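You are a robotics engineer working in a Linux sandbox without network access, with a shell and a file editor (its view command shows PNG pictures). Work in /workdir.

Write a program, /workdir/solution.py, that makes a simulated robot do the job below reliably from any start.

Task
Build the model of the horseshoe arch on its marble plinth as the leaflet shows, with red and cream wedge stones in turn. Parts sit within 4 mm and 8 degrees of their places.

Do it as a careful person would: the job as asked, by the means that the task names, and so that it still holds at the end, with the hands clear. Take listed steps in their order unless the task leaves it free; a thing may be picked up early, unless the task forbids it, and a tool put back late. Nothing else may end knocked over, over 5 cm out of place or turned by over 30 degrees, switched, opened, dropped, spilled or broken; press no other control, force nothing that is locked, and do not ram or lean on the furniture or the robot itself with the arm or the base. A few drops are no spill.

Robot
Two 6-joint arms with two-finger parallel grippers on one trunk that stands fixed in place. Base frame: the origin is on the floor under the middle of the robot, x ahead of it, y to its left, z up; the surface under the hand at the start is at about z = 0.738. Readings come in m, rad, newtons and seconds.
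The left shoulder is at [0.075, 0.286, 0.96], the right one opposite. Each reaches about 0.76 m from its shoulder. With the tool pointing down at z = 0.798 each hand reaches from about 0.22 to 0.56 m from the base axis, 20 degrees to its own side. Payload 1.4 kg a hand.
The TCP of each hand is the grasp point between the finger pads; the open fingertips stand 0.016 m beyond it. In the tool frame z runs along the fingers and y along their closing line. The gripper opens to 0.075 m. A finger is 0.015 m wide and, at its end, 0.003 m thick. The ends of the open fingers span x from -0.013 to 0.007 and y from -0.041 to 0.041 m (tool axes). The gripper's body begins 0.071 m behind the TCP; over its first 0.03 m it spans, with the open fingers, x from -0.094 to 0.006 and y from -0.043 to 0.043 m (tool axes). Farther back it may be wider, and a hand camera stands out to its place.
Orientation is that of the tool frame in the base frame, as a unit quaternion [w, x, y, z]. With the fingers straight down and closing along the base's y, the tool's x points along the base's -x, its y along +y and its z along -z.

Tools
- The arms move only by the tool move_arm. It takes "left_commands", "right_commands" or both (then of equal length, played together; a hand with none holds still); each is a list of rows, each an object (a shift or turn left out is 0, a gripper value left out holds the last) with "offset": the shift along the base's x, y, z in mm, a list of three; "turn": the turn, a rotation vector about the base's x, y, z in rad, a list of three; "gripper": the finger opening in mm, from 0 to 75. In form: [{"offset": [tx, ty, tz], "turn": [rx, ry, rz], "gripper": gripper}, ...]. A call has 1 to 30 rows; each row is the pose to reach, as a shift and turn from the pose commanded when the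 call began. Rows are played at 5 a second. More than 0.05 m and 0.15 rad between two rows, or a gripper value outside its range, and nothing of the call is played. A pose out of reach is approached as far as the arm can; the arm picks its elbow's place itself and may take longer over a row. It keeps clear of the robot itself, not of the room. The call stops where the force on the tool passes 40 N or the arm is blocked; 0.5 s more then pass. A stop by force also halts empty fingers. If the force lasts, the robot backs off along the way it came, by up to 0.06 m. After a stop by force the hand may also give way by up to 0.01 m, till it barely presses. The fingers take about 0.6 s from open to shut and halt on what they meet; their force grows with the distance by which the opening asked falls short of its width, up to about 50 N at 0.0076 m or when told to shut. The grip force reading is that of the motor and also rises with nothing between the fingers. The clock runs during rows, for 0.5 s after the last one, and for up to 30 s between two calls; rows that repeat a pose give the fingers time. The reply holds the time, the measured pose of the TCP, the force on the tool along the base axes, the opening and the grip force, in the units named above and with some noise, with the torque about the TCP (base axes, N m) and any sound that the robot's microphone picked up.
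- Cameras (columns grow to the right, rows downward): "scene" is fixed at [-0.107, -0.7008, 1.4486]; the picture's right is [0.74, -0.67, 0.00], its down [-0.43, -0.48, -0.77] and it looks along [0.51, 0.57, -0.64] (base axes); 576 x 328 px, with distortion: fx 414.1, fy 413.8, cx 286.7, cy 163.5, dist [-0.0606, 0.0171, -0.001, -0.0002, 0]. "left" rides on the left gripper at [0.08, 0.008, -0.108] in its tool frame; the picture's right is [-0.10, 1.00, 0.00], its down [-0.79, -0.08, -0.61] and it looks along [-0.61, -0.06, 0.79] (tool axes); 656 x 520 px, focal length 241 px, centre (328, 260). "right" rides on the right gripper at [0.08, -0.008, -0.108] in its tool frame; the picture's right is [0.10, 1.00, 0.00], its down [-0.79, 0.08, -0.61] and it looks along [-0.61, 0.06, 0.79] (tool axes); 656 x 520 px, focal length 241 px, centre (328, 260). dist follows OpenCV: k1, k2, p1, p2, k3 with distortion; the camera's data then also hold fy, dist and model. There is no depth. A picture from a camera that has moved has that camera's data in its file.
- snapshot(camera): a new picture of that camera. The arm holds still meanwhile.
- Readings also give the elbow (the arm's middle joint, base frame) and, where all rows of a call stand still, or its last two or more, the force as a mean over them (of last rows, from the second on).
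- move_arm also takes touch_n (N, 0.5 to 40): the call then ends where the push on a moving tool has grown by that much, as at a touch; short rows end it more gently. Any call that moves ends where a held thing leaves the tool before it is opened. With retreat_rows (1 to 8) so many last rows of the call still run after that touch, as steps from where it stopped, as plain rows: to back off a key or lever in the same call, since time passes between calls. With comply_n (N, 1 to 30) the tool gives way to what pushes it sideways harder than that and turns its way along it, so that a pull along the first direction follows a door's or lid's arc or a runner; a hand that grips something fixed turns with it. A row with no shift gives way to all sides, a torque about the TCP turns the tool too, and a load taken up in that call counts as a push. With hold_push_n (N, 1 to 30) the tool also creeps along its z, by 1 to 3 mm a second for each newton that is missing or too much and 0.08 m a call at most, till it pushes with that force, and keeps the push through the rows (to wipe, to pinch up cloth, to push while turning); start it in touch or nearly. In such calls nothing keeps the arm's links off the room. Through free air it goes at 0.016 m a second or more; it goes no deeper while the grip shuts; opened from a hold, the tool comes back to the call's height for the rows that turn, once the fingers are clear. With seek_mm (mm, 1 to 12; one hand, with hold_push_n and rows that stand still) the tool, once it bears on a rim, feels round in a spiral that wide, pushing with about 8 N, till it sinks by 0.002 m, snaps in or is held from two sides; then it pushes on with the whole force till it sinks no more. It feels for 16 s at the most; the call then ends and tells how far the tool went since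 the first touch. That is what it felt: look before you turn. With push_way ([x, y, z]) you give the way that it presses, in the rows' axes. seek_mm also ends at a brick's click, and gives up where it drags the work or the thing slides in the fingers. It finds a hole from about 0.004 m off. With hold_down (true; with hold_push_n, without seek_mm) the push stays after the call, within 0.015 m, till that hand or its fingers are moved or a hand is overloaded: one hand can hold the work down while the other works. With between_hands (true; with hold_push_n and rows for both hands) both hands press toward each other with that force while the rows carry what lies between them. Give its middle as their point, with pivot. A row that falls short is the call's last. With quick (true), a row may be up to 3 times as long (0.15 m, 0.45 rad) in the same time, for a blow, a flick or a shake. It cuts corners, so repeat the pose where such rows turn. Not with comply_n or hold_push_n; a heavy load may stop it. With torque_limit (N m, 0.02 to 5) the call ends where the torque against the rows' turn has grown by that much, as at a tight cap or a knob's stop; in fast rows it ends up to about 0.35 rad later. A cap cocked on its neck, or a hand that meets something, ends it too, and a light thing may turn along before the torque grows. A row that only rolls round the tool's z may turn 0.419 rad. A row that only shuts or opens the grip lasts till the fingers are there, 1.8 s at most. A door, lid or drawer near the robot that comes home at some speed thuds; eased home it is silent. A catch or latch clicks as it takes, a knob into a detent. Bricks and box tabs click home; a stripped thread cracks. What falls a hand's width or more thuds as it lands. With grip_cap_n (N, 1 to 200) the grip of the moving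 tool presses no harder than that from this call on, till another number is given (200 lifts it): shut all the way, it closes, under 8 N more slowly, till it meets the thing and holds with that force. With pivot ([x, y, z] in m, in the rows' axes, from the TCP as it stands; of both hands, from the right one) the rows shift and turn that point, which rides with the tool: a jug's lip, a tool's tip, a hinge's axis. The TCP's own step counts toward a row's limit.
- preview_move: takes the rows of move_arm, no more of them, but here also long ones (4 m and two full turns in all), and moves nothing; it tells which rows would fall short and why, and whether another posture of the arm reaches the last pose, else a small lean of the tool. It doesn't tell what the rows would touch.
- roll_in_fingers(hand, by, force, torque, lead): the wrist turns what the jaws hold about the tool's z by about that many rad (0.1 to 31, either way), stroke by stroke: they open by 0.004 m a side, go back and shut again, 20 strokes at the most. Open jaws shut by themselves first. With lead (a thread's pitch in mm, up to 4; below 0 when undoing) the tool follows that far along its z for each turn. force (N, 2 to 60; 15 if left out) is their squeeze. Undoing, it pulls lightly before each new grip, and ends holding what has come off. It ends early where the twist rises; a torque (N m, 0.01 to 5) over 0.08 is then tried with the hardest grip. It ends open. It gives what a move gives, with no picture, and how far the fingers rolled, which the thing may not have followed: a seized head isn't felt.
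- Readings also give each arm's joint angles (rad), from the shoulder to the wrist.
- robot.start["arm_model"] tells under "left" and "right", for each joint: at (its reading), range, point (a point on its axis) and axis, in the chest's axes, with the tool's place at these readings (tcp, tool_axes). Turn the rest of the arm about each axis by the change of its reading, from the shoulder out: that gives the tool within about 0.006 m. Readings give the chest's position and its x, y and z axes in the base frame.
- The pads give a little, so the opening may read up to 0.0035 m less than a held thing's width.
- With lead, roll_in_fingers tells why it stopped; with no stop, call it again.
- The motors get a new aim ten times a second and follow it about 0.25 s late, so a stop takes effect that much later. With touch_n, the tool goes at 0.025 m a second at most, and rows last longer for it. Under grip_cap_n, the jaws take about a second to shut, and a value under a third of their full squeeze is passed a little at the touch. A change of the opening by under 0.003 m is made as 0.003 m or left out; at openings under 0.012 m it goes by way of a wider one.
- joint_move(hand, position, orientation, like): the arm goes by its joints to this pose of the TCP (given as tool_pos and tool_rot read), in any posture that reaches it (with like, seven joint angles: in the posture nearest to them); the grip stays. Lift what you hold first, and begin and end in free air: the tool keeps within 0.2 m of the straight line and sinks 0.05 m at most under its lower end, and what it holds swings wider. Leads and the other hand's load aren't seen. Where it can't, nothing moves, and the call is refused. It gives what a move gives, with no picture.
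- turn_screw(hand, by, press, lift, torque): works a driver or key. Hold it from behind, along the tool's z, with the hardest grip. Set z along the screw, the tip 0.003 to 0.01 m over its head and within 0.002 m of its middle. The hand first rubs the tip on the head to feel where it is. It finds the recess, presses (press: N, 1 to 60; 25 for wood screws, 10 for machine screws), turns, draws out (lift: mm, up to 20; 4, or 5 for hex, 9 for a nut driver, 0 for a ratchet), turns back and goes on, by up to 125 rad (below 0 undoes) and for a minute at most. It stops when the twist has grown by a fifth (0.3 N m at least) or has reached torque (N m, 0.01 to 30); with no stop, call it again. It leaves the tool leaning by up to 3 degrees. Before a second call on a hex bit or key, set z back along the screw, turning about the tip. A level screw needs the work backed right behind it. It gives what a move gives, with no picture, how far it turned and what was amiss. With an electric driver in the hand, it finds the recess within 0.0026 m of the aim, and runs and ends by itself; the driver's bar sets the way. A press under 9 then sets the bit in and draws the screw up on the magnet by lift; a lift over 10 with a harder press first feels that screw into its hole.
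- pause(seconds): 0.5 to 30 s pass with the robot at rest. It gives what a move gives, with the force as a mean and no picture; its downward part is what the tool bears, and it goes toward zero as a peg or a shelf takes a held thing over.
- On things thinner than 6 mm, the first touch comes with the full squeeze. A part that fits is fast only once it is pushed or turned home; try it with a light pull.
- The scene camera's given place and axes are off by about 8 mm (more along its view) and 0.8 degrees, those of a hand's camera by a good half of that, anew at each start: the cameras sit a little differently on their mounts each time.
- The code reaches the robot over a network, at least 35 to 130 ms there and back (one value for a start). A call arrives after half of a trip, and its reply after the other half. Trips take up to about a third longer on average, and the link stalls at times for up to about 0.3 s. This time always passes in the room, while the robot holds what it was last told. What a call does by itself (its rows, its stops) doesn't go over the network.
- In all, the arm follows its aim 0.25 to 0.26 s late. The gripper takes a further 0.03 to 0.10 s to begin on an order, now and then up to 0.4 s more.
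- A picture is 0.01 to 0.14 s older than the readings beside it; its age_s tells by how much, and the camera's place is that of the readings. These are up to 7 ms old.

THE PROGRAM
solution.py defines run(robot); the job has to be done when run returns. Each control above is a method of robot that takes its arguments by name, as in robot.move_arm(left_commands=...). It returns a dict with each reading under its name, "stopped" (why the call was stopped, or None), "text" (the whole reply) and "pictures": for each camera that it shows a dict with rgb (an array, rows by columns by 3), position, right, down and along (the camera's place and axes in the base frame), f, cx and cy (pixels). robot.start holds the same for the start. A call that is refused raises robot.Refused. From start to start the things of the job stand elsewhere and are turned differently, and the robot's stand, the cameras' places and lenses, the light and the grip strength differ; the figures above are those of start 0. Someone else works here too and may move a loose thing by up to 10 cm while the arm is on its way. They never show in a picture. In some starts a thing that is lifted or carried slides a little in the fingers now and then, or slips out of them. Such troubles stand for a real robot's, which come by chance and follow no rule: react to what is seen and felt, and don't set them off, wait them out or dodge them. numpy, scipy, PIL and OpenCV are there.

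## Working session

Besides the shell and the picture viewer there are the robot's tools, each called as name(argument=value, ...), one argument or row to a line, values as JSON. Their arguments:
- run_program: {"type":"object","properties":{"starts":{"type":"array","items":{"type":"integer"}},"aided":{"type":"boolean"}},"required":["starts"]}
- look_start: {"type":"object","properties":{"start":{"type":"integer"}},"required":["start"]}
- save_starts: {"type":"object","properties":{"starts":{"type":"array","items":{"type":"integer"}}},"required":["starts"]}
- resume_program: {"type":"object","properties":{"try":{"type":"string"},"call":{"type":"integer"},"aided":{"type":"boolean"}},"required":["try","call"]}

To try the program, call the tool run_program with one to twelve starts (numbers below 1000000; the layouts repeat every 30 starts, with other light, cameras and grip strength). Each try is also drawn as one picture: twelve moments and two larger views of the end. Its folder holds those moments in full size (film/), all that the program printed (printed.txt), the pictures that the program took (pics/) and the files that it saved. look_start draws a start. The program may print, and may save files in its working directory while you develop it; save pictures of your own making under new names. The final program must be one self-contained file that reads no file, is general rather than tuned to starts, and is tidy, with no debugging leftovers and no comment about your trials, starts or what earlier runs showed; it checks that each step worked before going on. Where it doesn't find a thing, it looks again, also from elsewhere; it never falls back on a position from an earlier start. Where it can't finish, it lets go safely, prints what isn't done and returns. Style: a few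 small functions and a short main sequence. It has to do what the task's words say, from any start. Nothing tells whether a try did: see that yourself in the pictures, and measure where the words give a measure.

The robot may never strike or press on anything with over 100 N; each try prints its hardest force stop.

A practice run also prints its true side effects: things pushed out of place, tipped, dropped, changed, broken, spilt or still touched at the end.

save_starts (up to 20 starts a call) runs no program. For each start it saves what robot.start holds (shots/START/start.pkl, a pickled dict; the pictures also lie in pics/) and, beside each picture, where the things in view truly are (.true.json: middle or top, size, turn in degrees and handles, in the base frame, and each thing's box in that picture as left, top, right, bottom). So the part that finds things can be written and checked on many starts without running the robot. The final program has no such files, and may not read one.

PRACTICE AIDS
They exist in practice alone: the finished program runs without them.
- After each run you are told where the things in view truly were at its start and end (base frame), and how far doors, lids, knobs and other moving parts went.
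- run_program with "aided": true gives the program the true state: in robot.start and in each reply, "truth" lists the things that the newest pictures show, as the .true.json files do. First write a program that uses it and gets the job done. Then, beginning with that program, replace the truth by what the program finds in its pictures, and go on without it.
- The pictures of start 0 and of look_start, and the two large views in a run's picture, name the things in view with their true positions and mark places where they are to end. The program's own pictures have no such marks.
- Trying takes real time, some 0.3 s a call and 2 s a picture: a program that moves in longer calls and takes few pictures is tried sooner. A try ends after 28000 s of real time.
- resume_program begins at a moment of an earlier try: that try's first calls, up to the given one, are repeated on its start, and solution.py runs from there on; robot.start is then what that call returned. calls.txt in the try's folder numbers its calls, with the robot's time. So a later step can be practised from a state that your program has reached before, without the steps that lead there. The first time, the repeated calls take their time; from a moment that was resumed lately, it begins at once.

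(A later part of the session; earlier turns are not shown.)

```bash
cd /workdir/dev; cat src/50_planning.py
```

```text
# ---------------------------------------------------------------- planning

GAPE = 14 * MM  # how much wider than a part the fingers open
HOVER = 0.04
TRANSFER_COST = 3
FAR = 0.67  # from an arm's base; about as far as an upright hand reaches down to the table
NEAR_HOME = 0.043  # how far the plinth may be moved and still count as standing where it stood
TRUNK = np.concatenate([skin(box(*extent).reshape(-1, 3), 0.012) for extent in (  # beam, post and shoulders
    ((60, 166), (-432, 432), (780, 877)), ((60, 95), (-25, 25), (877, 1300)),
    ((40, 100), (250, 350), (877, 1025)), ((40, 100), (-350, -250), (877, 1025)))])
HAND_BALLS = np.array([(x, y, -83, 12) for x in (-83, -64, -44, -24, -5) for y in (-40, -20, 0, 20, 40)]
                      + [(x, 0, -73, 3) for x in range(-92, 5, 5)]
                      + [(-44, 0, z, 34) for z in (-115, -145, -175)]
                      + [(x, 0, -124, 12) for x in (0, 20, 40, 60)]
                      + [(86, y, -117, 19) for y in (-20, 0, 20)]) * MM
HAND_CORNERS = np.r_[HAND_BALLS[[0, 4, 20, 24, -3, -1]], grid((5.5, -6), (15, -15), [16], [0]) * MM,
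                     grid([-95], (15, -15), [-51], [2]) * MM]
SIGHT = np.linspace((0.08, 0, -0.108), PINCH, 30)[4:-4]  # the line from the camera to the fingertips


def finger_balls(width, opening):
    """Points (x, y, z, radius) on the fingers in all places from one opening to the other."""
    corners = np.roll(FINGER_SIDE, 1, 0)[:7] * MM
    line = np.concatenate([np.linspace(a, b, int(norm(b - a) / (4 * MM)) + 1, endpoint=False)
                           for a, b in zip(corners, corners[1:])])
    x, z, thick = line[(line[:, 1] > -0.016) | (np.arange(len(line)) % 2 == 0)].T
    layers = np.linspace(width / 2 + 0 * thick, opening / 2 + thick, 3)
    return np.concatenate([np.c_[x, s * y, z, 2 * MM * (z < -0.016)] for y in layers for s in (1, -1)])


def arm_balls(links):
    """Centres and radii of balls round the forearm and the wrist."""
    places = {2: [(-0.03, 0, 0), (-0.06, 0, 0.06), (-0.06, 0, 0.11), (-0.06, 0, 0.16), (-0.06, 0, 0.2)],
              3: [(0, 0, 0), (-0.04, 0, 0.035), (-0.062, 0, WRIST)]}
    centres = np.concatenate([apply(links[:, i], points) for i, points in places.items()], 1)
    return centres, np.full(centres.shape[1], 0.044)


def leeway(q):
    return np.minimum(q - LOWEST, HIGHEST - q).min(-1)


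def surface(things):
    return np.concatenate([TRUNK] + [apply(thing.pose(), thing.kind.shape.skin) for thing in things])


def arm_surface(arm):
    links = arm.links_now()
    centres = np.r_[arm_balls(links[None])[0][0], apply(links[-1], HAND_BALLS[:, :3]), links[:, :3, 3]]
    return (centres[:, None] + 0.05 * unit(RANDOM.normal(size=(60, 3)))).reshape(-1, 3)


class Room:
    """What an arm must not touch: the table, and surfaces given as points."""

    def __init__(self, *surfaces):
        self.tree = cKDTree(np.concatenate(surfaces), leafsize=32)

    def clearance(self, links, balls, enough):
        """For each posture, the gap between the room and the arm with these balls on its tool.

        Where the tool is the only link given, only the hand is checked.
        """
        gap = np.full(len(links), float(enough))
        hand = [HAND_BALLS[-10:], HAND_BALLS[25:-10], HAND_BALLS[:25], balls[::5], balls]
        for group in [None] * (links.shape[1] > 1) + hand:
            for some in np.array_split(np.flatnonzero(gap > 0), len(gap) // 500 + 1):
                centres, radii = arm_balls(links[some]) if group is None else (
                    apply(links[some, -1], group[:, :3]), group[:, 3])
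                distance = self.tree.query(centres, eps=0.03, distance_upper_bound=enough + radii.max())[0]
                height = (centres[..., 2] - TABLE) * np.where(radii > 0, 1, 2.2)  # fingertips may go lower
                gap[some] = np.minimum(gap[some], (np.minimum(distance, height) - radii).min(1))
        return gap.clip(min=0)

    def blinds(self, tools):
        """For each tool pose, whether the room keeps the camera from seeing the fingertips."""
        return np.isfinite(self.tree.query(apply(tools, SIGHT), distance_upper_bound=3 * MM)[0]).any(1)


def route(arm, room, start, goal, balls):
    """Joint postures from start to goal, by way of a raised posture near each, or None."""
    def lifted(q):
        T = arm.links(q)[-1]
        inward = unit((arm.socket - T)[:3, 3] * (1, 1, 0))
        shifts = grid([0.03, 0.07, 0.12, 0.18, 0.25, 0.32], [0, 0.12]) @ [Z, inward]
        return [q, *arm.joints_for(moved(T, shifts)).clip(LOWEST + 0.08, HIGHEST - 0.08)]

    def leg(a, b):
        ends = link_poses(arm.side, np.array([a, b]))
        length = norm(ends[0, -1, :3, 3] - ends[1, -1, :3, 3]) + 0.1 * norm(b - a)
        gap = room.clearance(arm.links(np.linspace(a, b, int(length / 0.012) + 2)), balls, 0.035)
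        floor = np.clip(min(gap[0] if a is start else 1, gap[-1] if b is goal else 1) - 1.5 * MM, None, 8 * MM)
        return length * (1 + 25 * np.mean((1 - gap / 0.035) ** 2)) if gap.min() > floor else np.inf

    best = (np.inf, None)
    firsts, lasts = [(leg(start, a), a) for a in lifted(start)], [(leg(b, goal), b) for b in lifted(goal)]
    for (up, a), (down, b) in sorted(product(firsts, lasts), key=lambda pair: pair[0][0] + pair[1][0]):
        if up + down + 0.2 * norm(b - a) < best[0]:
            best = min(best, (up + leg(a, b) + down, [start, a, b, goal]), key=lambda way: way[0])
    return best[1]


class Station:
    """A pose at which a part is taken or left, with the cost of each arm and grasp there.

    The shifts lead in from free air.  The owner is the part that is taken, or the seat.  A wide
    station is turned against its part, which the fingers turn square as they shut from wide open.
    """

    def __init__(self, kind, T, arms, room, shifts=(HOVER * Z, 0 * Z), cost=0, owner=None, wide=False):
        self.kind, self.pose, self.arms, self.room = kind, T, arms, room
        self.shifts, self.owner, self.wide, self.checked = np.array(shifts), owner, wide, False
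        self.again = self  # the station at which the part is taken after it was left here
        tools = T @ kind.likes @ kind.grasps[:, None]
        usable = tools[..., 2, 2] < -0.2
        if isinstance(owner, Seat):
            usable = (tools[..., 2, 2] < 0.3) & (kind.costs[:, None] < 2)
        usable &= (tools[..., 2, :3] @ HAND_CORNERS[:, :3].T - HAND_CORNERS[:, 3]).min(2) + tools[..., 2, 3] > (
            TABLE + MM - self.shifts[:, 2].min())
        self.costs = np.full((len(arms), *usable.shape), np.inf, np.float32)
        for costs, arm in zip(self.costs, arms):
            q = arm.joints_for(self.path(tools[usable]))
            free, needed = leeway(q).min(0), 0.04 * kind.margins[usable.nonzero()[0]]
            costs[usable] = np.where(free > needed, 2 * np.exp(-free.clip(0) / 0.1), np.inf)
            costs[usable] += (0.7 / q[..., 2].min(0)) ** 4  # a stretched arm is unsteady
            failures = sum(np.exp(-(((tools - failed) * (3, 3, 3, 30)) ** 2).sum((2, 3))) for failed in arm.failures)
            costs += failures * (1 + failures)
        tilt = np.arccos(-tools[..., 2, 2].clip(-1, 1))
        self.costs += cost + TRANSFER_COST / 2 + kind.costs[:, None] + 0.4 * tilt ** 2
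        if isinstance(owner, Thing) and not owner.parent:  # rather than try on, the part is shoved
            self.costs[self.costs > 20] = np.inf

    def path(self, tools):
        return tools + (pose(self.shifts) - np.eye(4))[:, None]

    def check(self):
        """Adds what it costs to come near other things."""
        for (costs, arm), width in product(zip(self.costs, self.arms), set(self.kind.widths)):
            grasp, like = np.nonzero(np.isfinite(costs) & (self.kind.widths == width)[:, None])
            if len(grasp) and not self.checked:
                tools = self.path(self.pose @ self.kind.likes[like] @ self.kind.grasps[grasp])
                q = solve_joints(arm.side, inv(arm.base.pose()) @ tools)
                links = arm.base.pose() @ link_poses(arm.side, q.reshape(-1, 6))
                balls = finger_balls(OPEN, OPEN) if self.wide else finger_balls(width, width + GAPE * bool(width))
                gap = self.room.clearance(links, balls, 12 * MM).reshape(q.shape[:2]).min(0)
                spare = gap / MM - 1.3 - 1.2 * self.kind.margins[grasp]
                costs[grasp, like] += np.where(spare > 0, 2.5 * (1 - gap / (12 * MM)) ** 3 + np.exp(-spare), np.inf)
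                if isinstance(self.owner, Seat) and not self.kind.round:
                    costs[grasp, like] += 1.5 * self.room.blinds(links[-len(grasp):, -1])
        self.checked = True
        return self

    def hold(self, choice):
        """The arm, the tool's pose in the part's frame, and the width, for a choice of grasp."""
        arm, grasp = np.unravel_index(choice, self.costs.shape[:2])
        like = self.kind.likes[self.costs[arm, grasp].argmin()]
        return self.arms[arm], like @ self.kind.grasps[grasp], self.kind.widths[grasp]

    def blame(self, choice):
        """Makes later plans avoid this choice of grasp here."""
        arm, grasp, _ = self.hold(choice)
        arm.failures.append(self.pose @ grasp)


def cheapest_chain(layers):
    """The cheapest way through one station of each layer, as cost, stations and grasps."""
    def leave_and_take(station):
        return station.costs.min(2).ravel(), station.again.costs.min(2).ravel()

    if not all(layers):
        return np.inf, [], []
    tables = {id(layer): np.array([leave_and_take(station) for station in layer]) for layer in layers}
    while True:
        total, trail = np.zeros(len(layers[0])), []
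        for before, after in zip(layers, layers[1:]):
            taken = total[:, None] + tables[id(before)][:, 1]
            left = taken.min(0) + tables[id(after)][:, 0]
            total = left.min(1)
            trail.append((taken.argmin(0), left.argmin(1)))
        if np.isinf(total.min()):
            return np.inf, [], []
        picks, choices = [total.argmin()], []
        for origin, choice in reversed(trail):
            choices.insert(0, choice[picks[0]])
            picks.insert(0, origin[choices[0]])
        if all(layer[i].checked for layer, i in zip(layers, picks)):
            return total.min(), [layer[i] for layer, i in zip(layers, picks)], choices
        for layer, i in zip(layers, picks):
            if not layer[i].checked:
                layer[i].check().again.check()
                tables[id(layer)][i] = leave_and_take(layer[i])


def model_before(world, kind):
    """The surface of what will have been built when the last part of that kind is needed."""
    seats = [seat for step in building_steps() for seat in step]
    last = max(i for i, seat in enumerate(seats) if seat.kind.name == kind.name)
    return np.concatenate([apply(world.plinth.pose() @ seat.local, seat.kind.shape.skin) for seat in seats[:last]])


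def floor_space(world, wider):
    """A function that tells how much free table there is round points: where the things were laid out, or so much wider."""
    taken = cKDTree(np.concatenate([surface(world.standing()), *world.reserved])[::3, :2])
    return lambda points: np.minimum(taken.query(points[:, :2])[0], world.inside(points, wider) + 0.045)


def free_spots(world, space, behind):
    """Roomy places on the table, at most so far into the corner behind the plinth."""
    cells = world.cells[::3, ::3].reshape(-1, 3) * (1, 1, 0)
    x, y, _ = (cells - world.plinth.middle()).T
    room, spots = space(cells) * (x < np.abs(y) - 0.18 + behind), []
    while len(spots) < 20 and room.max() > 0.04:
        spots.append(cells[room.argmax()])
        room[norm(cells - spots[-1], axis=1) < 0.06] = 0
    return spots


def stops_for(world, arms, kind, rests, tips=(), gap=0.5 * MM, wider=0, behind=0):
    """Stations at which a part can be let go on the table: in these resting poses, or tipped from the first."""
    room = Room(surface(world.standing()), *[model_before(world, kind)] * bool(behind))
    space, stops = floor_space(world, wider), []
    ways = [(rest, rest) for rest in rests]
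    ways += [(kind.resting(-(pose(turn=tip * Y) @ rests[0])[2, :3]), rests[0]) for tip in tips]
    for (rank, spot), (i, (left, rest)) in product(enumerate(free_spots(world, space, behind)), enumerate(ways)):
        cost = min(i, 1) + 0.02 * rank + np.exp((np.min(world.ground, 0)[0] - spot[0]) / 0.04)
        for T in pose(spot) @ spins(Z, 1 if kind.round and abs(left[2, 2]) > 0.99 else 12):
            if space(apply(T @ left, kind.shape.skin[::5])).min() > 0.014:
                stops.append(Station(kind, T @ left, arms, room, (HOVER * Z, gap * Z), cost))
                if gap > MM or left is not rest:
                    stops[-1].again = Station(kind, T @ rest, arms, room, cost=cost)
    return stops


def sources_for(arms, part, others, T):
    """Stations at which a part can be taken from pose T among these surfaces: square on, or else askew."""
    middle, stations = apply(T, part.kind.shape.middle), []
    askew = [turn for turn in span(0.6, 0.15) if turn and not part.kind.round]
    for turns, leans, bearable in (([0], [0], 4.5), (askew, [0], 8), ([0], (-1, 1), 8), (askew, (-1, 1), 0)):
        room = turns and Room(others, *[apply(T, part.kind.shape.skin)] * any(turns))
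        stations += [Station(part.kind, pose(middle, 0.035 * lean * Y) @ pose(turn=turn * Z) @ pose(-middle) @ T,
                             arms, room, cost=abs(lean) + bool(turn) + 6 * abs(turn), owner=part, wide=bool(turn))
                     for turn, lean in product(turns, leans)]
        if any(station.check().costs.min() < bearable for station in stations):
            break
    return stations


def source_in_hand(arms, part):
    """The station of a part that a hand holds already."""
    kind = part.kind.held_by(inv(part.relative()), part.parent.width)
    station = Station(kind, part.pose(), arms, None, owner=part)
    station.costs[:], station.checked = np.inf, True
    station.costs[arms.index(part.parent), -1] = 0
    return station


def plan_transfer(world, arms, parts, seats):
    """The stations and grasps by which one of the parts gets to a seat, or with no seats aside."""
    sources, axes = [], world.plinth.pose()[:3, :3].T
    for part in parts:
        others = surface(world.standing(part))
        if part.parent in arms:
            sources.append(source_in_hand(arms, part))
        elif part.parent:
            sources += [Station(part.kind, part.pose(), arms, Room(others), (shifts - shifts[-1]) @ axes, owner=part)
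                        for shifts, _ in part.seat.ways[:1]]
        else:
            sources += sources_for(arms, part, others, part.pose())
    kind, room = sources[0].kind, Room(surface(t for t in world.standing() if not t.parent or t not in parts))
    goals = [Station(kind, world.plinth.pose() @ seat.local, arms, room, shifts @ axes, cost, seat)
             for seat in seats for shifts, cost in seat.ways]
    best = cheapest_chain([sources, goals])
    usual = kind.rests[:2 if parts[0].kind in STONES else 1]
    tips = () if kind.round or parts[0].kind is TYMPANUM else (0.25, -0.25)
    for ways in ((usual,), (kind.rests[:kind.steady] if world.upset else usual, tips), (usual, (), 4 * MM),
                 *((usual, (), 0.5 * MM, 0.08, behind) for behind in (0, 0.12, 0.4))):
        stops = []
        for count in (1, 2, 3) if any(np.isfinite(source.costs.min()) for source in sources) else ():
            if best[0] > (count + 1.5) * TRANSFER_COST:
                stops = stops or stops_for(world, arms, kind, *ways)
                layers = [sources] + [stops] * count + [goals] * bool(seats)
                best = min(best, cheapest_chain(layers), key=lambda plan: plan[0])
        if best[1]:
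            break
    return best[1:]


def has_toppled(part):
    """Whether it is the panel and lies on a face, where the fingers cannot span it."""
    return part.kind is TYMPANUM and not part.parent and abs(part.pose()[2, 1]) > 0.7


def raised(T):
    """The pose in which the panel stands once it is swung up from pose T onto its foot."""
    return facing(np.r_[T[:2, 3], TABLE], -T[:3, 2]) @ pose(18.45 * MM * X, np.pi / 2 * Z)


def swings_for(arms, panel, others, T):
    """Stations whose shifts lead a fingertip under the upper flange of the panel at pose T, and round its foot."""
    room, hinge, stations = Room(others), raised(T) @ pose(18.45 * MM * Y, -np.pi / 2 * Z), []
    free = room.tree.query(apply(raised(T), panel.kind.shape.skin[::4]))[0].min() > 5 * MM
    for around in span(0.5, 0.25):
        y, radius = 55 * np.sin(around), np.hypot(ARCH_CENTRE + 55 * np.cos(around), 30)
        arc = [(-radius * np.cos(a), y, radius * np.sin(a) + 4) for a in np.linspace(0.23, np.pi / 2, 7)]
        lead_in = [np.add(arc[0], (-15, 0, rise)) for rise in (40, 0)]
        shifts = np.array([*lead_in, *arc, (46, y, radius), (46, y, radius + 40)]) * MM  # the foot may slide a little
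        stations.append(Station(FLANGE, hinge, arms, room, shifts @ hinge[:3, :3].T, 8 * around ** 2 if free else np.inf))
    return stations


def cost_to_take(arms, part, others, T=None):
    stations = (swings_for if has_toppled(part) else sources_for)(arms, part, others, part.pose() if T is None else T)
    return min(station.check().costs.min() for station in stations)


def shoved(part, shift, lever):
    """Roughly the pose of a part after a push by the shift, so far to the left of its middle."""
    share = 1 / (1 + (lever / 0.058) ** 2)
    turn = -share * norm(shift) * lever / 0.058 ** 2
    return pose(part.middle() + share * shift, turn * Z) @ pose(-part.middle()) @ part.pose()


def cost_after_shove(arms, part, others, T):
    """The cost to take a part at pose T.  The lying panel may need more shoves, till its top faces an arm."""
    rays = [(apply(T, part.kind.shape.middle) - arm.socket[:3, 3]) * (1, 1, 0) for arm in arms]
    shoves = [40 * norm(turn_onto(ray, -T[:3, 2])) + 1500 * (norm(ray) - 0.52) ** 2 for ray in rays]
    return min(cost_to_take(arms, part, others, T), 20 + min(shoves) if has_toppled(part) else np.inf)


def ray_to(arms, part):
    """The level shift from the nearest arm's base to a part."""
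    return min(((part.middle() - arm.socket[:3, 3]) * (1, 1, 0) for arm in arms), key=norm)


def holds_for(arms, part, way, lever):
    """Places from which shut fingers can move a part that way: beside it, over its far edge, or in its bore."""
    T = part.pose()
    body = apply(T, part.kind.shape.skin)
    under = np.r_[part.middle()[:2], body[:, 2].min()] + lever * np.cross(Z, way)
    body = body[body[:, 2] > under[2] + 5 * MM]
    brow = body[(body @ (Z - way) - np.abs((body - under) @ np.cross(way, Z))).argmax()]
    holds = [(BESIDE, under + (((body - under) @ way).min() - 0.013) * way)]
    if body[:, 2].max() < under[2] + 0.045 and norm(ray_to(arms, part)) + 2 * part.kind.shape.radius > FAR and not lever:
        holds += [(BROW, brow + (3 * Z - beyond * way) * MM) for beyond in (13, 8, 4)]
        if part.kind not in STONES and abs(T[2, 2]) > 0.99:
            holds += [(BORE, np.r_[T[:2, 3], body[:, 2].max()] + (3 * Z - 2 * way) * MM)]
    return holds


def plan_shove(world, arms, part):
    """A station at a part, and the shift by which shut fingers bring the part within grasp from there."""
    others, body = surface(world.standing(part)), apply(part.pose(), part.kind.shape.skin)
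    room, beside, body = Room(others), Room(others, body), body[body[:, 2] > body[:, 2].min() + 5 * MM]
    gap, best = min(room.tree.query(body)[0].min(), 4 * MM) - MM, (np.inf, None, None)
    pushes = [(way, 0) for way in spins(Z, 16)[:, :3, :3] @ -unit(ray_to(arms, part))]
    pushes += [(raised(part.pose())[:3, 1], lever) for lever in (0.038, -0.038) if has_toppled(part)]  # these turn it
    for length, (way, lever) in product((0.03, 0.06, 0.1, 0.14), pushes):
        motion, shift = shoved(part, length * way, lever) @ inv(part.pose()), (length + 0.008) * way
        inside = world.inside(np.array([part.middle(), apply(motion, part.middle())]))
        if 60 * length > best[0] or inside[1] < min(inside[0], 0) or room.tree.query(
                np.linspace(body, apply(motion, body), 12)[:, ::4])[0].min() < gap:
            continue
        cost = 60 * length + cost_after_shove(arms, part, others, shoved(part, 0.8 * length * way, lever))
        for rank, (kind, place) in enumerate(holds_for(arms, part, way, lever)) if cost < best[0] else ():
            station = Station(kind, facing(place, way), arms, beside, cost=2 * rank + 8 * (kind is BORE))
            if cost + station.check().costs.min() - 4 < best[0]:
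                path = (shift / 2, shift, shift + HOVER * Z)
                station.costs += Station(kind, station.pose, arms, room, path).check().costs
                best = min(best, (cost + station.costs.min() - 6, station, shift), key=lambda plan: plan[0])
    return best[1:]


def lane_to(arms, part, length):
    """Points on a strip of the table that leads from a part toward the nearest arm."""
    way = -unit(ray_to(arms, part))
    return part.middle() + grid(np.arange(0, length, 0.005), span(0.03, 0.01)) @ [way, np.cross(Z, way)]


def blockers(world, arms, part):
    """Loose parts that have to go before this one can be taken, or be drawn near from afar."""
    staying = [thing for thing in world.standing() if thing not in world.loose()]
    going = []
    if np.isfinite(cost_to_take(arms, part, surface(staying))):
        for other in sorted(world.loose(), key=lambda other: -norm(other.middle() - part.middle()))[:-1]:
            far = norm(other.middle() - part.middle()) > 0.3
            free = far or np.isfinite(cost_to_take(arms, part, surface(staying + [other])))
            (staying if free else going).append(other)
    elif norm(ray_to(arms, part)) > FAR:
        going = [other for other in in_the_way(world, lane_to(arms, part, 0.13)) if other is not part]
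    return going


def free_grasps(steps):
    """For each seat from the springers on, the tool poses that the model itself leaves free."""
    ground = pose((1, 0, TABLE))
    built, result = [apply(ground, PLINTH.shape.skin)], []
    for step in steps:
        room = Room(*built)
        for seat in step:
            kind = seat.kind
            built.append(apply(ground @ seat.local, kind.shape.skin))
            if not kind.round:
                tools = (seat.local @ kind.likes @ kind.grasps[kind.costs < 1.2, None]).reshape(-1, 4, 4)
                tools = tools + (pose(seat.ways[-1][0]) - np.eye(4))[:, None]
                balls = finger_balls(kind.widths[0], kind.widths[0] + GAPE)
                gap = room.clearance(ground @ tools[-1, :, None], balls, 4 * MM)
                result.append(tools[0, (gap > 3 * MM) & (tools[0, :, 2, 2] < 0.3)])
    return result


def sweep(start, goal):
    """Points of the table that the plinth passes over between two poses."""
    slab = PLINTH.shape.skin[PLINTH.shape.skin[:, 2] < 2 * MM][::3]
    return np.linspace(apply(start, slab), apply(goal, slab), 5)[1:].reshape(-1, 3)


def plan_stand(world, arms, home, grasps):
    """A pose in which the arms reach all seats of the plinth, or None if it may stay.

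    It is near the plinth's home unless the model cannot be built there.
    """
    def awkwardness(T):
        return sum(8 / (0.1 + sum((leeway(arm.joints_for(T @ tools)) > 0.07).sum() for arm in arms)) ** 1.5
                   for tools in grasps)

    stands = [(moved(home, (x, y, 0), turn * Z), abs(turn) + 5 * abs(y))
              for x, y, turn in grid(span(0.042, 0.0105)[:5], span(0.042, 0.021), span(0.36, 0.06))
              if np.hypot(x, y) < NEAR_HOME]
    stands += [(home @ pose(-y * Y), 8 + 20 * y) for y in np.arange(0.06, 0.18, 0.01)
               if world.inside(apply(home, [-y * Y]))[0] > 0]
    now, leaflet = world.plinth.pose(), cKDTree(surface([world.leaflet])[:, :2])
    best = (awkwardness(now) - 1.5, None)
    for T, cost in stands:
        if cost < best[0] and leaflet.query(sweep(now, T)[:, :2])[0].min() > 0.008:
            cost += awkwardness(T) + 0.4 * len(in_the_way(world, sweep(now, T)))
            best = min(best, (cost, T), key=lambda stand: stand[0])
    return best[1]


def in_the_way(world, points):
    tree = cKDTree(points[:, :2])
    return [part for part in world.loose()
            if tree.query(apply(part.pose(), part.kind.shape.corners)[:, :2])[0].min() < 0.012]


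def viewpoint(world, arms, point, used, ideal=None):
    """An arm and a tool pose that show the point, not from where it was looked at before.

    The camera comes near the ideal place; with none it looks down from a forearm's length.
    """
    room, best = Room(surface(world.standing())), (np.inf, None, None)
    for arm in arms:
        turn, radius, z = grid(span(0.9, 0.15), np.arange(0.14, 0.56, 0.04), (1, 1.05, 1.1, 1.15)).T
        outward = pose(turn=np.outer(turn, Z))[:, :3, :3] @ unit((point - arm.socket[:3, 3]) * (1, 1, 0))
        eyes = arm.socket[:3, 3] * (1, 1, 0) + outward * radius[:, None] + np.outer(z, Z)
        rays = unit(point - eyes)
        right = unit(np.cross(Z + outward * 0.7, rays))
        cameras = pose(eyes)
        cameras[:, :3, :3] = np.stack([right, np.cross(rays, right), rays], 2)
        tools = cameras @ pose(turn=-0.36 * X) @ inv(arm.mount)
        q = arm.joints_for(tools)
        costs = 0.08 * norm(q - arm.q, axis=1) + (3 * np.abs(norm(point - eyes, axis=1) - 0.36) + rays[:, 2]
                                                  if ideal is None else 6 * norm(eyes - ideal, axis=1))
        for eye in used:
            costs += np.exp(-(norm(eyes - eye, axis=1) / 0.13) ** 2)
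        safe = (tools[:, 2, 3] > 0.92) if world.leaflet else (tools[:, 2, 3] > 1.03) & (radius < 0.31)
        costs[~safe | (leeway(q) < 0.1) | (stretch(q - 0.1) > 0) | (eyes[:, 0] < 0.18)] = np.inf
        for i in np.argsort(costs):
            if costs[i] < best[0] and not world.hidden(point, eyes[i]) and room.clearance(
                    arm.links(q[i])[None], finger_balls(OPEN, OPEN), 0.05) >= 0.05:
                best = (costs[i], arm, tools[i])
    return best[1:]
```

```bash
cd /workdir/dev; cat src/60_acting.py
```

```text
# ---------------------------------------------------------------- moving an arm

GRIP_FORCE, MOST_DRAG = 25, 20
DITHER = np.array([10, 12, -13, 11, 10, 10]) * 1e-3  # joint swings that just overcome the friction
SLIDES = (3, 0.3, 7, 4, 6, 4), (8, 0.5, 8, 40, 200, 40)  # how a part may sink, or also turn, between the pads


class Arm(ArmModel):
    """Moves an arm to true poses."""

    def __init__(self, robot, world, hand):
        super().__init__(world.belief, hand, robot.start)
        self.robot, self.world, self.other = robot, world, None
        self.command, self.goal = tool_pose(robot.start, hand), self.pose()
        self.stopped_at = None  # the joint angles at a stop, after which the command is in doubt
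        self.load, self.parked = None, False
        self.borne = []  # the forces on the tool that the commands make up for
        self.failures = []  # tool poses at which a step did not work
        self.rest = self.socket @ pose(turn=self.side * Z) @ pose((0.25, 0, 0.07), -0.2 * Y) @ POINTING_DOWN

    def send(self, poses, opening=None, **options):
        """Commands poses as they are read; gives the pose reached and why the robot stopped."""
        grip = {} if opening is None else {"gripper": float(min(opening / MM, 75))}
        self.anchor()
        rows = [{"offset": (shift / MM).tolist(), "turn": turn.tolist(), **grip}
                for shift, turn in zip(*step_to(self.command, poses))]
        try:
            reply = self.robot.move_arm(**{self.hand + "_commands": rows}, **options)
        except self.robot.Refused as refusal:
            return self.command, f"a move was refused: {refusal}"
        self.command, self.parked = poses[-1], False
        return tool_pose(reply, self.hand), self.note(reply)

    def note(self, reply):
        """Takes in the readings after a move; gives why it was cut short, if it was."""
        self.read(tool_pose(reply, self.hand))
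        self.width = reply[self.hand + "_width"]
        stop = reply["stopped"] or "a pose was out of reach" * ("out of reach" in reply["text"])
        for arm in (self, self.other) if stop else ():
            arm.command, arm.stopped_at = tool_pose(reply, arm.hand), list(reply[arm.hand + "_joint angles"])
        return stop

    def anchor(self):
        """After a stop, names the pose from which the robot is to count its rows."""
        if self.stopped_at:
            turn = np.roll(Rotation.from_matrix(self.command[:3, :3]).as_quat(), 1)
            with suppress(self.robot.Refused):
                reply = self.robot.joint_move(hand=self.hand, position=self.command[:3, 3].tolist(),
                                              orientation=turn.tolist(), like=self.stopped_at)
                self.stopped_at = None
                self.note(reply)

    def play(self, poses, opening=None, **options):
        """Like send, for any number of poses; raises a Setback if the arm is held up or loses its load."""
        for first in range(0, len(poses), 30):
            reached, stop = self.send(poses[first:first + 30], opening, **options)
            shift, turn = step_to(self.command, reached)
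            if norm(shift) > 0.05 + sum(7 * MM * norm(force) for _, _, force in self.borne):
                share = np.linspace(0.1, 1, 10)[:, None]
                stop = self.send(moved(self.command, share * shift, share * turn))[1] or "the arm fell short"
            if self.load and (self.width < 12 * MM or "left the tool" in stop):
                part, self.load, self.borne, self.goal = self.load, None, [], self.pose()
                self.open(part.kind.widths[0] + GAPE)
                self.world.lose([part], "slipped out of the fingers")
            if stop:
                self.goal = self.pose()
                raise Setback(stop)

    def posture(self, T):
        """The joint angles to command for true tool poses that lie close together."""
        q = self.joints_for(T)
        middle = q.reshape(-1, 6).mean(0)
        return q - sag(self.side, middle) - joint_torques(self.side, middle, self.borne) / STIFFNESS

    def follow(self, postures, goal, opening=None):
        self.goal = goal
        limited = postures.clip(LOWEST * (1, 1, 0, 1, 1, 1), HIGHEST)
        self.play(self.socket @ link_poses(self.side, limited)[:, -1], opening)

    def glide(self, T, step=0.008, dither=0.45, settle=0.0):
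        """Moves straight to T.  Dither on the way and fading dither at the end unstick the joints."""
        shift, turn = step_to(self.goal, T)
        count = int(max(norm(shift) / step, norm(turn) / 0.06)) + 1
        fading = np.linspace(settle, 0, int(12 * settle) + 1)
        share = np.r_[np.arange(1, count + 1) / count, np.ones(len(fading))][:, None]
        swing = np.r_[np.full(count, dither), fading] * (-1) ** np.arange(len(share))
        self.follow(self.posture(moved(self.goal, share * shift, share * turn)) + np.outer(swing, DITHER), T)

    def feel_to(self, T, step):
        """Glides to T in short legs; stops and gives False where something holds the tool back."""
        start, (shift, turn) = self.goal, step_to(self.goal, T)
        legs = int(norm(shift) / 0.016) + 1
        for leg in range(1, legs + 1):
            self.glide(moved(start, shift * leg / legs, turn * leg / legs), step, settle=0.5 * (leg == legs))
            if norm(step_to(self.goal, self.pose())[0]) > 0.011:
                return False
        return True

    def strain(self, T, force):
        """Moves to a pose close by while it takes up this force on the fingertips."""
        self.borne = [(6, PINCH, force)]
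        first, last = self.commanded(), self.posture(T)
        count = 2 + int(np.abs(last - first).max() / 0.06)
        self.follow(np.linspace(first, last, 2 * count + 1)[1:] + np.outer((0.45, -0.45) * count, DITHER), T)

    def draw(self, shift, press=0):
        """Moves by a level shift, taking up the drag by degrees, then slackens; gives how far the tool has come."""
        start, goal, way, come, drag = self.pose(), self.goal, unit(shift), 0 * Z, 0
        try:
            self.strain(goal, press * Z)
            pressed = self.pose()
            while (shift - come) @ way > 3 * MM and drag < MOST_DRAG:
                self.strain(moved(goal, min(come @ way + 0.012, norm(shift)) * way), press * Z - drag * way)
                come = step_to(start, self.pose())[0] * (1, 1, 0)
                drag += max(150 * (step_to(goal, self.goal)[0] - come) @ way, -0.5)
                if press and (pressed - self.pose())[2, 3] > 0.009:  # slipped off what it pressed on
                    break
        finally:
            self.strain(moved(goal, come), 0 * Z)
        return come

    def commanded(self):
        return solve_joints(self.side, inv(self.socket) @ self.command)

    def travel(self, T, room, opening=None):
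        """Moves to T round whatever is in the way, and slowly where it comes near."""
        balls = finger_balls(self.width, opening or self.width)[::3]
        if self.load:
            points = self.load.kind.shape.skin
            points = apply(self.load.relative(), points[::len(points) // 60])
            balls = np.r_[balls, np.c_[points, np.zeros(len(points))]]
        way = route(self, room, self.commanded(), self.posture(T), balls)
        if way is None:
            raise Setback("there is no free way for the arm")
        fine = np.concatenate([np.linspace(a, b, 50) for a, b in zip(way, way[1:])])
        links = self.links(fine)
        strides = room.clearance(links[1:], balls, 0.05).clip(min=0.006) * 0.8
        shifts, turns = (norm(step, axis=1) for step in step_to(links[:-1, -1], links[1:, -1]))
        rows = np.r_[0, np.max([shifts / strides, turns / 0.13, np.abs(np.diff(fine, axis=0)).max(1) / 0.17], 0).cumsum()]
        count = int(rows[-1]) + 3
        speed = np.minimum(np.arange(1, count + 1), np.arange(count, 0, -1)).clip(max=3)
        times = speed.cumsum() / speed.sum() * rows[-1]
        self.follow(np.transpose([np.interp(times, rows, joint) for joint in fine.T]), T, opening)

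    def open(self, opening):
        if abs(self.width - min(opening, OPEN)) > 3 * MM:
            self.play(np.array([self.command]), opening)

    def shut(self):
        self.play(np.array([self.command] * 3), 0, grip_cap_n=GRIP_FORCE)

    def release(self):
        """Gives the load's weight over to what it rests on, and opens."""
        self.borne = []
        self.glide(self.goal, dither=0)
        self.load = None
        self.send(np.array([self.command]), self.width + GAPE)


# ---------------------------------------------------------------- looking, taking and leaving

class Hands:
    """What both arms can do, with the help of their cameras."""

    def __init__(self, robot):
        self.robot, self.world, self.steps = robot, World(), building_steps()
        self.arms = [Arm(robot, self.world, hand) for hand in SIDES]
        self.arms[0].other, self.arms[1].other = self.arms[::-1]
        self.seats = [seat for step in self.steps for seat in step]
        self.looks = []
        self.unchecked = False  # whether a hand has been at the arch since it was last inspected

    def travel(self, arm, T, opening=None):
        if T is not arm.rest:
            self.park(arm.other)
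        arm.travel(T, Room(surface(self.world.standing()), arm_surface(arm.other)), opening)

    def park(self, arm):
        if not arm.parked:
            self.travel(arm, arm.rest)
            arm.parked = True

    def look(self, arm):
        view = self.world.observe(arm, self.robot.snapshot(camera=arm.hand)["pictures"][arm.hand])
        if arm.load:
            self.world.belief.loosen(arm.load.slot, (0.15, 0.03, 0.15, 1, 1 if arm.load.kind.round else 4, 1))
            self.world.realign(view, arm.load, *SLIDES)
        return view

    def look_at(self, point, arms=None, ideal=None):
        used = [eye for target, eye in self.looks if norm(target - point) < 0.08]
        arm, T = viewpoint(self.world, arms or self.arms, point, used, ideal)
        self.looks.append((point, (T @ arm.mount)[:3, 3] if arm else point))
        if arm:
            self.travel(arm, T)
            return self.look(arm)

    def look_for_plinth(self):
        for _ in range(4):
            if self.look_at(apply(self.world.plinth.pose(), PLINTH_TOP * MM * Z)) and self.world.plinth.shows():
                break

    def arrive(self, arm, T, opening=None, least=FAINT_MATCH):
        """Travels to T and gives the view from there, unless that shows the model to be elsewhere."""
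        self.travel(arm, T, opening)
        view = self.look(arm)
        if not self.world.model_shows(least):
            self.look_for_plinth()
            raise Setback("the model does not show where it was")
        return view

    def part_in(self, seat):
        return next((part for part in self.world.parts if part.seat is seat), None)

    def arch(self):
        """The seated parts that can still be knocked out of place."""
        seats = self.seats[8:] if self.part_in(self.seats[8]) else self.steps[3]
        return [part for part in map(self.part_in, seats) if part]

    def guides(self, seat):
        """The parts that a part has to be fitted into on its way to the seat."""
        return list(map(self.part_in, {TYMPANUM: self.steps[3], RED: self.steps[4], CREAM: self.steps[4]}.get(seat.kind, [])))

    def target_of(self, seat, shift=0 * Z):
        """A seat's pose in the plinth's frame: the panel enters where the springers are, the stones follow the panel."""
        guides = [part.relative() for part in self.guides(seat)]
        if seat.kind is TYMPANUM and shift[2] > 0.01:
            right, left = (apply(T, -0.02 * X)[1] for T in guides)
            return moved(seat.local, (right + left) / 2 * Y, (right - left) / 0.104 * Z)
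        return guides[0] @ inv(self.seats[8].local) @ seat.local if seat.kind in STONES else seat.local

    def measure(self, view, part, seat):
        """Takes a part to be on the seat, and fits it from there; gives whether it shows."""
        home = self.target_of(seat)
        part.attach(self.world.plinth, home, seat.doubts[0], home)
        part.seat = seat
        if view:
            self.world.realign(view, part, *seat.doubts[1:])
        return bool(view) and part.shows() and (part.kind is not RED or has_colour(view, view.redness, RED, part.pose()))

    def inspect(self, parts, arms=None):
        """Measures seated parts from the front.  It takes two views to call one out of place, three to call it lost."""
        doubted, astray, absent = list(parts), [part for part in parts if part.astray], []
        for attempt in range(4):
            arms = arms if arms and not attempt else [arm for arm in self.arms if not arm.load]
            view = doubted and self.look_at(np.mean([part.middle() for part in doubted], 0), arms,
                                            apply(self.world.plinth.pose(), (0, -0.25, 0.27)))
            if view and not attempt and not self.world.model_shows():
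                self.look_for_plinth()
                continue
            for part in doubted[:] if view else ():
                if not self.measure(view, part, part.seat):
                    absent += [part] * (part.share > 0.3)
                elif part.in_place() or part in astray:
                    doubted.remove(part)
                    part.astray = not part.in_place()
                else:
                    astray.append(part)
        self.unchecked = any(part in astray and not part.astray for part in doubted)
        gone = [part for part in doubted if absent.count(part) > 2 and not any(
            other.seat.rests_on(part.seat) for other in parts if other not in doubted)]
        if gone:
            self.world.lose(gone, "is not on its seat")

    def steer(self, arm, target, tolerance):
        """Brings the tool to target(), which every picture tells better."""
        for grace in (0, 1, 2, 2):
            if leeway(arm.joints_for(target())) < -0.03:
                break
            arm.glide(target(), 0.006, settle=1)
            self.look(arm)
            shift, turn = step_to(arm.pose(), target())
            if np.hypot(norm(shift * (1, 1, 0.6)), 0.04 * norm(turn)) < tolerance + grace * MM:
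                return
        raise Setback("the hand does not get to its place")

    def pick(self, station, choice):
        arm, grasp, width = station.hold(choice)
        part, planned = station.owner, station.owner.pose()
        square, opening = inv(planned) @ station.pose, OPEN if station.wide else width + GAPE

        def target(shift=0 * Z):
            if part not in self.world.parts or not part.kind.near(planned, part.pose(), 0.006, 0.12):
                raise Setback(f"the {part.kind.name} is not where it was")
            upright = part.kind.round and abs(planned[2, 2]) > 0.9
            return moved((moved(planned, (part.pose() - planned)[:3, 3]) if upright else part.pose()) @ square @ grasp, shift)
< truncated lines 287-411 >
...    self.world.reserved += [lane_to(self.arms, part, 0.25)] * bool(others)
        return any(self.set_aside(other, depth) for other in others)

    def come_over(self, station, part):
        """Brings shut fingers to a station at a loose part; gives the arm and the tool's pose for it."""
        choice = station.costs.min(2).argmin()
        (arm, grasp, _), planned = station.hold(choice), part.pose()
        station.blame(choice)  # should it be needed again, another way is tried
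        self.arrive(arm, moved(station.pose @ grasp, station.shifts[0]), 1 * MM)
        if part not in self.world.parts or not part.kind.near(planned, part.pose(), 0.008, 0.12):
            raise Setback(f"the {part.kind.name} is not where it was")
        return arm, station.pose @ grasp

    def shove(self, part):
        """Moves a part that cannot be taken where it lies over the table, with shut fingers."""
        (station, shift), middle = plan_shove(self.world, self.arms, part), part.middle()
        if not station:
            return False
        (arm, beside), hooked = self.come_over(station, part), station.kind is not BESIDE
        try:
            self.steer(arm, lambda: moved(beside, part.middle() - middle - 2 * MM * hooked * Z),
                       (1.3 if station.kind is BORE else 2.5) * MM)
            come = arm.draw(shift, (2.5 + 1.5 * part.kind.weight) * hooked)
            arm.glide(moved(arm.goal, -0.008 * unit(shift) * (not hooked)))
        finally:
            arm.glide(moved(arm.goal, station.shifts[0]))
        part.attach(None, moved(part.pose(), come), 0)
        self.world.lose([part], "had to be shoved")

    def raise_panel(self, panel):
        """Swings the lying panel up onto its foot with a fingertip."""
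        planned = panel.pose()
        station = min(swings_for(self.arms, panel, surface(self.world.standing(panel)), planned),
                      key=lambda station: station.check().costs.min())
        if np.isinf(station.costs.min()) or not panel.kind.lies_flat(planned):
            return False
        arm, T = self.come_over(station, panel)
        before, *arc = inv(planned) @ moved(T, station.shifts[1:-1])
        try:
            self.steer(arm, lambda: panel.pose() @ before, 1.5 * MM)
            for T in panel.pose() @ arc:
                arm.glide(T, 5 * MM)
        finally:
            arm.glide(moved(arm.goal, HOVER * Z), 4 * MM)
        panel.attach(None, raised(planned), 0)
        self.world.lose([panel], "had to be raised")

    def free(self, part):
        """Does what it can for a part for which there is no way to its seat."""
        if has_toppled(part):
            return self.raise_panel(part) or self.make_room(part) or self.shove(part)
        if self.make_room(part):
            return True
        if not part.seat and np.isinf(cost_to_take(self.arms, part, surface(self.world.standing(part)))):
            return self.shove(part)
        return part.picks < 8 and self.set_aside(part)

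    def push_home(self, part):
        """Pushes a low stone that stands out back against the panel, with shut fingers."""
        part.pushes += 1
        home = self.world.plinth.pose() @ self.target_of(part.seat)
        out = home[:3, 2] * (1, 1, 0)
        others = Room(surface(self.world.standing(part)))
        station = Station(OUTER_FACE, home, self.arms, others, (0.025 * out, 0 * out)).check()
        if np.isinf(station.costs.min()):
            return False
        choice = station.costs.min(2).argmin()
        arm, grasp, _ = station.hold(choice)
        station.blame(choice)  # should it be needed again, another way is tried

        def target(gap):
            return moved(self.world.plinth.pose() @ self.target_of(part.seat) @ grasp, gap * out)

        self.arrive(arm, moved(target(0.03), 0.01 * Z), 1 * MM)
        self.steer(arm, lambda: target(0.015), 1.5 * MM)
        self.unchecked, part.astray = True, False
        try:
            arm.glide(target(-2 * MM * part.pushes), 1 * MM, settle=0.5)
        finally:
            arm.glide(target(0.03))
        self.inspect(self.arch(), [arm])
        return True

    def pull_rod(self, x, shift):
        """Takes the rod at x low down and draws it by the shift, and the plinth with it."""
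        world = self.world

        def rod():
            return world.plinth.pose() @ pose(x * X)

        station = Station(ROD, rod(), self.arms, Room(surface(world.standing())), (0.1 * Z, 0 * Z)).check()
        station.costs += Station(ROD, moved(rod(), shift), self.arms, Room(surface(world.loose() + [world.leaflet])),
                                 (0.1 * Z, 0 * Z)).check().costs
        if np.isinf(station.costs.min()):
            return False
        arm, grasp, width = station.hold(station.costs.min(2).argmin())
        above = moved(rod() @ grasp, (ROD_TOP * MM + 0.03 - grasp[2, 3]) * Z)
        self.arrive(arm, above, width + GAPE)
        if not PLINTH.near(station.pose, rod(), 0.008, 0.1):
            raise Setback("the plinth was moved")
        try:
            self.steer(arm, lambda: rod() @ grasp, 2.5 * MM)
            arm.shut()
            shift = arm.draw(shift)
        finally:
            arm.open(width + GAPE)
            arm.glide(moved(arm.goal, (above - arm.goal)[2, 3] * Z))
        world.note_drag(x, shift)
        self.look(arm)
        return True


# ---------------------------------------------------------------- the job

SIGHTS = [(x, y, 0.025) for x, y in ((-0.13, -0.38), (-0.13, 0.38), (0.15, -0.4), (0.15, 0.4), (-0.19, 0), (0.12, 0),
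                                     (0, -0.62), (0, 0.62))] + [(0, 0, 0.2)]  # as shifts from the plinth


class Builder(Hands):
    def __init__(self, robot):
        super().__init__(robot)
        self.home = self.stand = None  # the plinth's pose at first, and when its reach was last checked
        self.next_stand = None

    def survey(self):
        """Finds the plinth and the leaflet, and learns both arms' errors from them."""
        world = self.world
        for arm in self.arms:
            arm.open(OPEN)
        for y in (0.01, -0.01, -0.35, 0.35, -0.15, 0.15, -0.55, 0.55) * 2:
            if not world.plinth:
                self.look_at(np.array([0.5, y, TABLE]), [self.arms[y < 0]])
        if not world.plinth:
            raise Setback("the plinth was not found")
        for arm in sorted(self.arms, key=lambda arm: arm.parked):
            for i, (x, y) in enumerate([(0, 0), (0, 0), (0, 0), (0.2, 0), (0.2, -0.15), (0.2, 0.15)] * 2):
                if i < 3 or arm.rough() or not world.leaflet:
                    self.look_at(world.plinth.middle() + (x, y, 0), [arm])
        if not world.leaflet:
            raise Setback("the leaflet, which the arms have to avoid, was not found")

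    def find_seated(self, view):
        """Notes lost parts that have come to lie on an open seat, rightly or not."""
        world = self.world
        for seat in self.open_seats() if world.upset else ():
            there = [part for part in world.loose(seat.kind)
                     if seat.kind.near(part.pose(), world.plinth.pose() @ seat.local, 0.01, 0.3)]
            if not self.part_in(seat) and (there or seat.kind in world.missing()):
                part = there[0] if there else Thing(world.belief, seat.kind, seat.local, 0)
                if self.measure(view, part, seat) and part.share > 0.5 or there:
                    world.parts += [part] * (not there)
                    self.inspect([part])
                else:
                    world.belief.release(part.slot)
                    if seat.kind in STONES and part.share > 0.5:
                        world.find_in_groove(view, seat)

    def search(self):
        """Looks round until every part is accounted for, or the table and the model have been seen twice."""
        world, tried = self.world, []
        askew = world.plinth.pose() @ pose(turn=RANDOM.normal(np.pi / 2, 0.1) * Z)
        sights = [*(askew[:3, 3] + SIGHTS), *apply(askew, SIGHTS)]
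        while world.missing() and sights:
            unsure = [part for part in world.loose() if not part.confirmed()
                      and part.kind in world.missing() and tried.count(part) < 2]
            if unsure:
                hand = min(self.arms, key=lambda arm: arm.parked).pose()[:3, 3]
                tried.append(min(unsure, key=lambda part: norm(part.middle() - hand)))
            self.find_seated(self.look_at(tried[-1].middle() if unsure else (world.lost_at or sights).pop(0)))
            world.upset |= len(sights) <= len(SIGHTS)
            self.unchecked = True  # a falling part may have hit the arch
        for part in world.loose():
            if not part.confirmed():
                world.forget(part)
        world.lost_at.clear()
        world.expected = {kind: min(count, sum(part.kind is kind for part in world.parts))
                          for kind, count in STOCK.items()}
        world.ground = world.ground or [*apply(world.plinth.pose(), PLINTH.shape.pieces[0])[:, :2],
                                        *(part.middle()[:2] for part in world.parts)]

    def draw_plinth_near(self):
        """If a seat is out of reach, draws the plinth nearer by its rods."""
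        world = self.world
        if self.home is None:
            self.home = world.plinth.pose()
        if self.next_stand is None:
            self.next_stand = plan_stand(world, self.arms, self.home, free_grasps(self.steps))
        if self.next_stand is not None:
            world.reserved = [sweep(world.plinth.pose(), self.next_stand)]
            for part in in_the_way(world, world.reserved[0]):
                self.set_aside(part)
            for _ in range(14):
                shifts = {x: apply(self.next_stand - world.plinth.pose(), x * X) for x in (ROD_X * MM, -ROD_X * MM)}
                x = max(shifts, key=lambda x: norm(shifts[x]))
                length = min(norm(shifts[x]), 0.035) + 3 * MM  # the arm's give takes up the last bit
                if length < 0.01 or not self.pull_rod(x, length * unit(shifts[x])):
                    break
        world.reserved, self.next_stand = [], None

    def fetch_shut_in(self):
        """Brings out the parts that are out of reach, or that the growing model would keep the hands from."""
        world = self.world
        for part in world.loose():
            bare = surface([world.plinth, world.leaflet])
            cost = part in world.parts and cost_to_take(self.arms, part, bare)
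            if np.isinf(cost):
                for _ in world.loose():
                    if not self.free(part):
                        break
            elif cost and cost_to_take(self.arms, part, np.r_[bare, model_before(world, part.kind)]) > cost + 2:
                self.set_aside(part)

    def prepare(self):
        """Makes sure that all parts are known and, each time the plinth stands anew, within reach."""
        world = self.world
        if not world.leaflet:
            self.survey()
        self.search()
        if self.stand is None or not PLINTH.near(self.stand, world.plinth.pose(), 0.01, 0.1):
            self.draw_plinth_near()
            self.fetch_shut_in()
            self.stand = world.plinth.pose()

    def sits(self, seat):
        part = self.part_in(seat)
        return bool(part) and not part.astray

    def open_seats(self):
        """The seats that the first unfinished step still has to fill."""
        return next(filter(None, ([seat for seat in step if not self.sits(seat)] for step in self.steps)), [])

    def mend(self, seats):
        """Pushes back a low stone, or takes off what was built on top of a seat that needs work."""
        if any(part and part.stands_out() and self.push_home(part) for part in map(self.part_in, seats)):
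            return True
        step = next(i for i, step in enumerate(self.steps) if seats[0] in step)
        above = [part for later in self.steps[step + 1:] for part in map(self.part_in, later) if part]
        return bool(above) and self.set_aside(above[-1])

    def supply(self, kind):
        """The loose parts of a kind; one that has fallen onto the plinth goes first."""
        parts = self.world.loose(kind)
        if not parts:
            self.world.expected, self.world.upset = dict(STOCK), True
            raise Setback(f"a {kind.name} was not found")
        return [part for part in parts if apply(part.pose(), kind.shape.corners)[:, 2].min() > TABLE + 0.01] or parts

    def advance(self):
        """Does one more move toward the finished model; gives False when none is left to do."""
        self.looks.clear()
        held = [arm.load for arm in self.arms if arm.load]
        if not held:
            self.prepare()
        if self.unchecked:
            self.inspect(self.arch())
        for arm in sorted(self.arms, key=lambda arm: arm.parked):
            if not self.open_seats():
                self.inspect(self.arch(), [arm])
        seats = self.open_seats()
        if not held and (not seats or self.mend(seats)):
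            return bool(seats)
        parts = held or [part for part in map(self.part_in, seats) if part][:1] or self.supply(seats[0].kind)
        seats = [seat for seat in seats if self.part_in(seat) in (None, *parts) and seat.kind is parts[0].kind]
        in_doubt = held and (held[0].amiss() or held[0].balks > 3)  # on the table it can be seen and gripped anew
        if seats and not in_doubt and self.carry(parts, seats):
            return True
        return self.set_aside(held[0]) if held else any(self.free(part) for part in parts)

    def let_go(self):
        """Puts down what a hand still holds; gives False when there is no more to do."""
        return any(self.set_aside(arm.load) for arm in self.arms if arm.load)

    def clear_hands(self):
        for arm in self.arms:
            self.park(arm)

    def undone(self):
        return [seat.kind.name for seat in self.seats if not self.sits(seat)]

    def report(self):
        away = 0 if self.home is None else PLINTH.offset(self.home, self.world.plinth.pose())[0]
        if away > 0.05:
            print(f"The plinth stays {100 * away:.0f} cm from where it stood; pushing it back would loosen the arch.")
        print("Not in place: " + ", ".join(self.undone()) if self.undone() else "The arch is built.")

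    def persist(self, move, patience):
        """Repeats a move until it has no more to do, or has gone wrong too often at one stage of the model."""
        stages = []
        for _ in range(200):
            try:
                if not move():
                    return
            except Setback as setback:
                print("Setback:", setback)
                stages.append(len(self.undone()))
                if stages.count(stages[-1]) > patience:
                    return


def run(robot):
    builder = Builder(robot)
    builder.persist(builder.advance, 16)
    builder.persist(builder.let_go, 3)
    builder.persist(builder.clear_hands, 1)
    builder.report()
```

```bash
cd /workdir/dev; cat st.py; ls ../runs/083_start2049/state | sort -n | tail -8; grep -n "seat17" ../runs/083_start2049/log.txt | head -5
```

```text
"""load a checkpoint: from st import *; b=state(run,n)"""
from ctl import *
import sol,hooks,glob,json,time
G=vars(sol)
def state(run,n=None):
    if n is None: n=max(int(f.split('/')[-1][:-4]) for f in glob.glob(f'/workdir/runs/{run}/state/*.pkl'))
    b=hooks.load(G,f'/workdir/runs/{run}/state/{n}.pkl')
    for a in b.arms: a.__dict__.setdefault('failures',[])
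    return b
def pictures(run):
    st,L=replies(run); out={}; w={h:st[h+'_width'] for h in SIDES}
    files=[f for f in sorted(glob.glob(f'/workdir/runs/{run}/pics/*.png'),key=lambda f:int(f.split('/')[-1].split('_')[0])) if not f.split('/')[-1].startswith('000')]
    files=files[-sum(l[1]=='snapshot' for l in L):]
    for n,name,kw,r in L:
        if name=='snapshot':
            h=kw['camera']; out[len(out)+1]=(h,r['pictures'][h],files[len(out)],w[h])
        else: w={h:r[h+'_width'] for h in SIDES}
    return out
def see(b,P,i,out=None):
    h,p,f,w=P[i]; p=dict(p,rgb=cv2.imread(f)[...,::-1]); arm=b.arms[h=='right']; arm.width=w
    v=b.world.observe(arm,p)
    if out: cv2.imwrite('/workdir/tmp/m.png',hooks.overlay(G,b.world,v,p['rgb']))
    return v
def calls(run):
    """call number of each picture"""
    return {i+1:l[0] for i,l in enumerate(l for l in replies(run)[1] if l[1]=='snapshot')}
def checkpoints(run): return sorted(int(f.split('/')[-1][:-4]) for f in glob.glob(f'/workdir/runs/{run}/state/*.pkl'))
np.set_printoptions(precision=1,suppress=True,linewidth=200)
def show(st,ch):
    for i,c in enumerate(ch):
        for s in (st[i].again,st[i+1]):
            arm,g,w=s.hold(c); T=s.pose@g
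            print('   ',arm.hand[0],(s.pose[:3,3]*1e3).round(),'down',-s.pose[2,:3],'gap %.1f'%(s.shifts[-1,2]*1e3),'tilt %.0f'%np.degrees(np.arccos(-T[2,2])),'w%.0f'%(w*1e3),'grip',apply(g,PINCH)*1e3,'cost %.1f'%s.costs.min(2).ravel()[c])
def loose(w):
    for p in w.loose(): print('  ',p.kind.name,(p.middle()*1e3).round(),'down',-p.pose()[2,:3],p.confirmed())
890.pkl
907.pkl
922.pkl
937.pkl
952.pkl
967.pkl
982.pkl
997.pkl
705: 874  1945  347  plan_transfer [left right] [red[ 749. -206.]] [seat17] 
727: 890  1996  368  plan_transfer [left right] [red[ 654. -258.]] [seat17] 
750: 907  2042  386  plan_transfer [left right] [red[ 570. -257.]] [seat17] 
772: 922  2086  402  plan_transfer [left right] [red[ 606. -208.]] [seat17] 
794: 937  2124  418  plan_transfer [left right] [red[ 605. -209.]] [seat17] 
```

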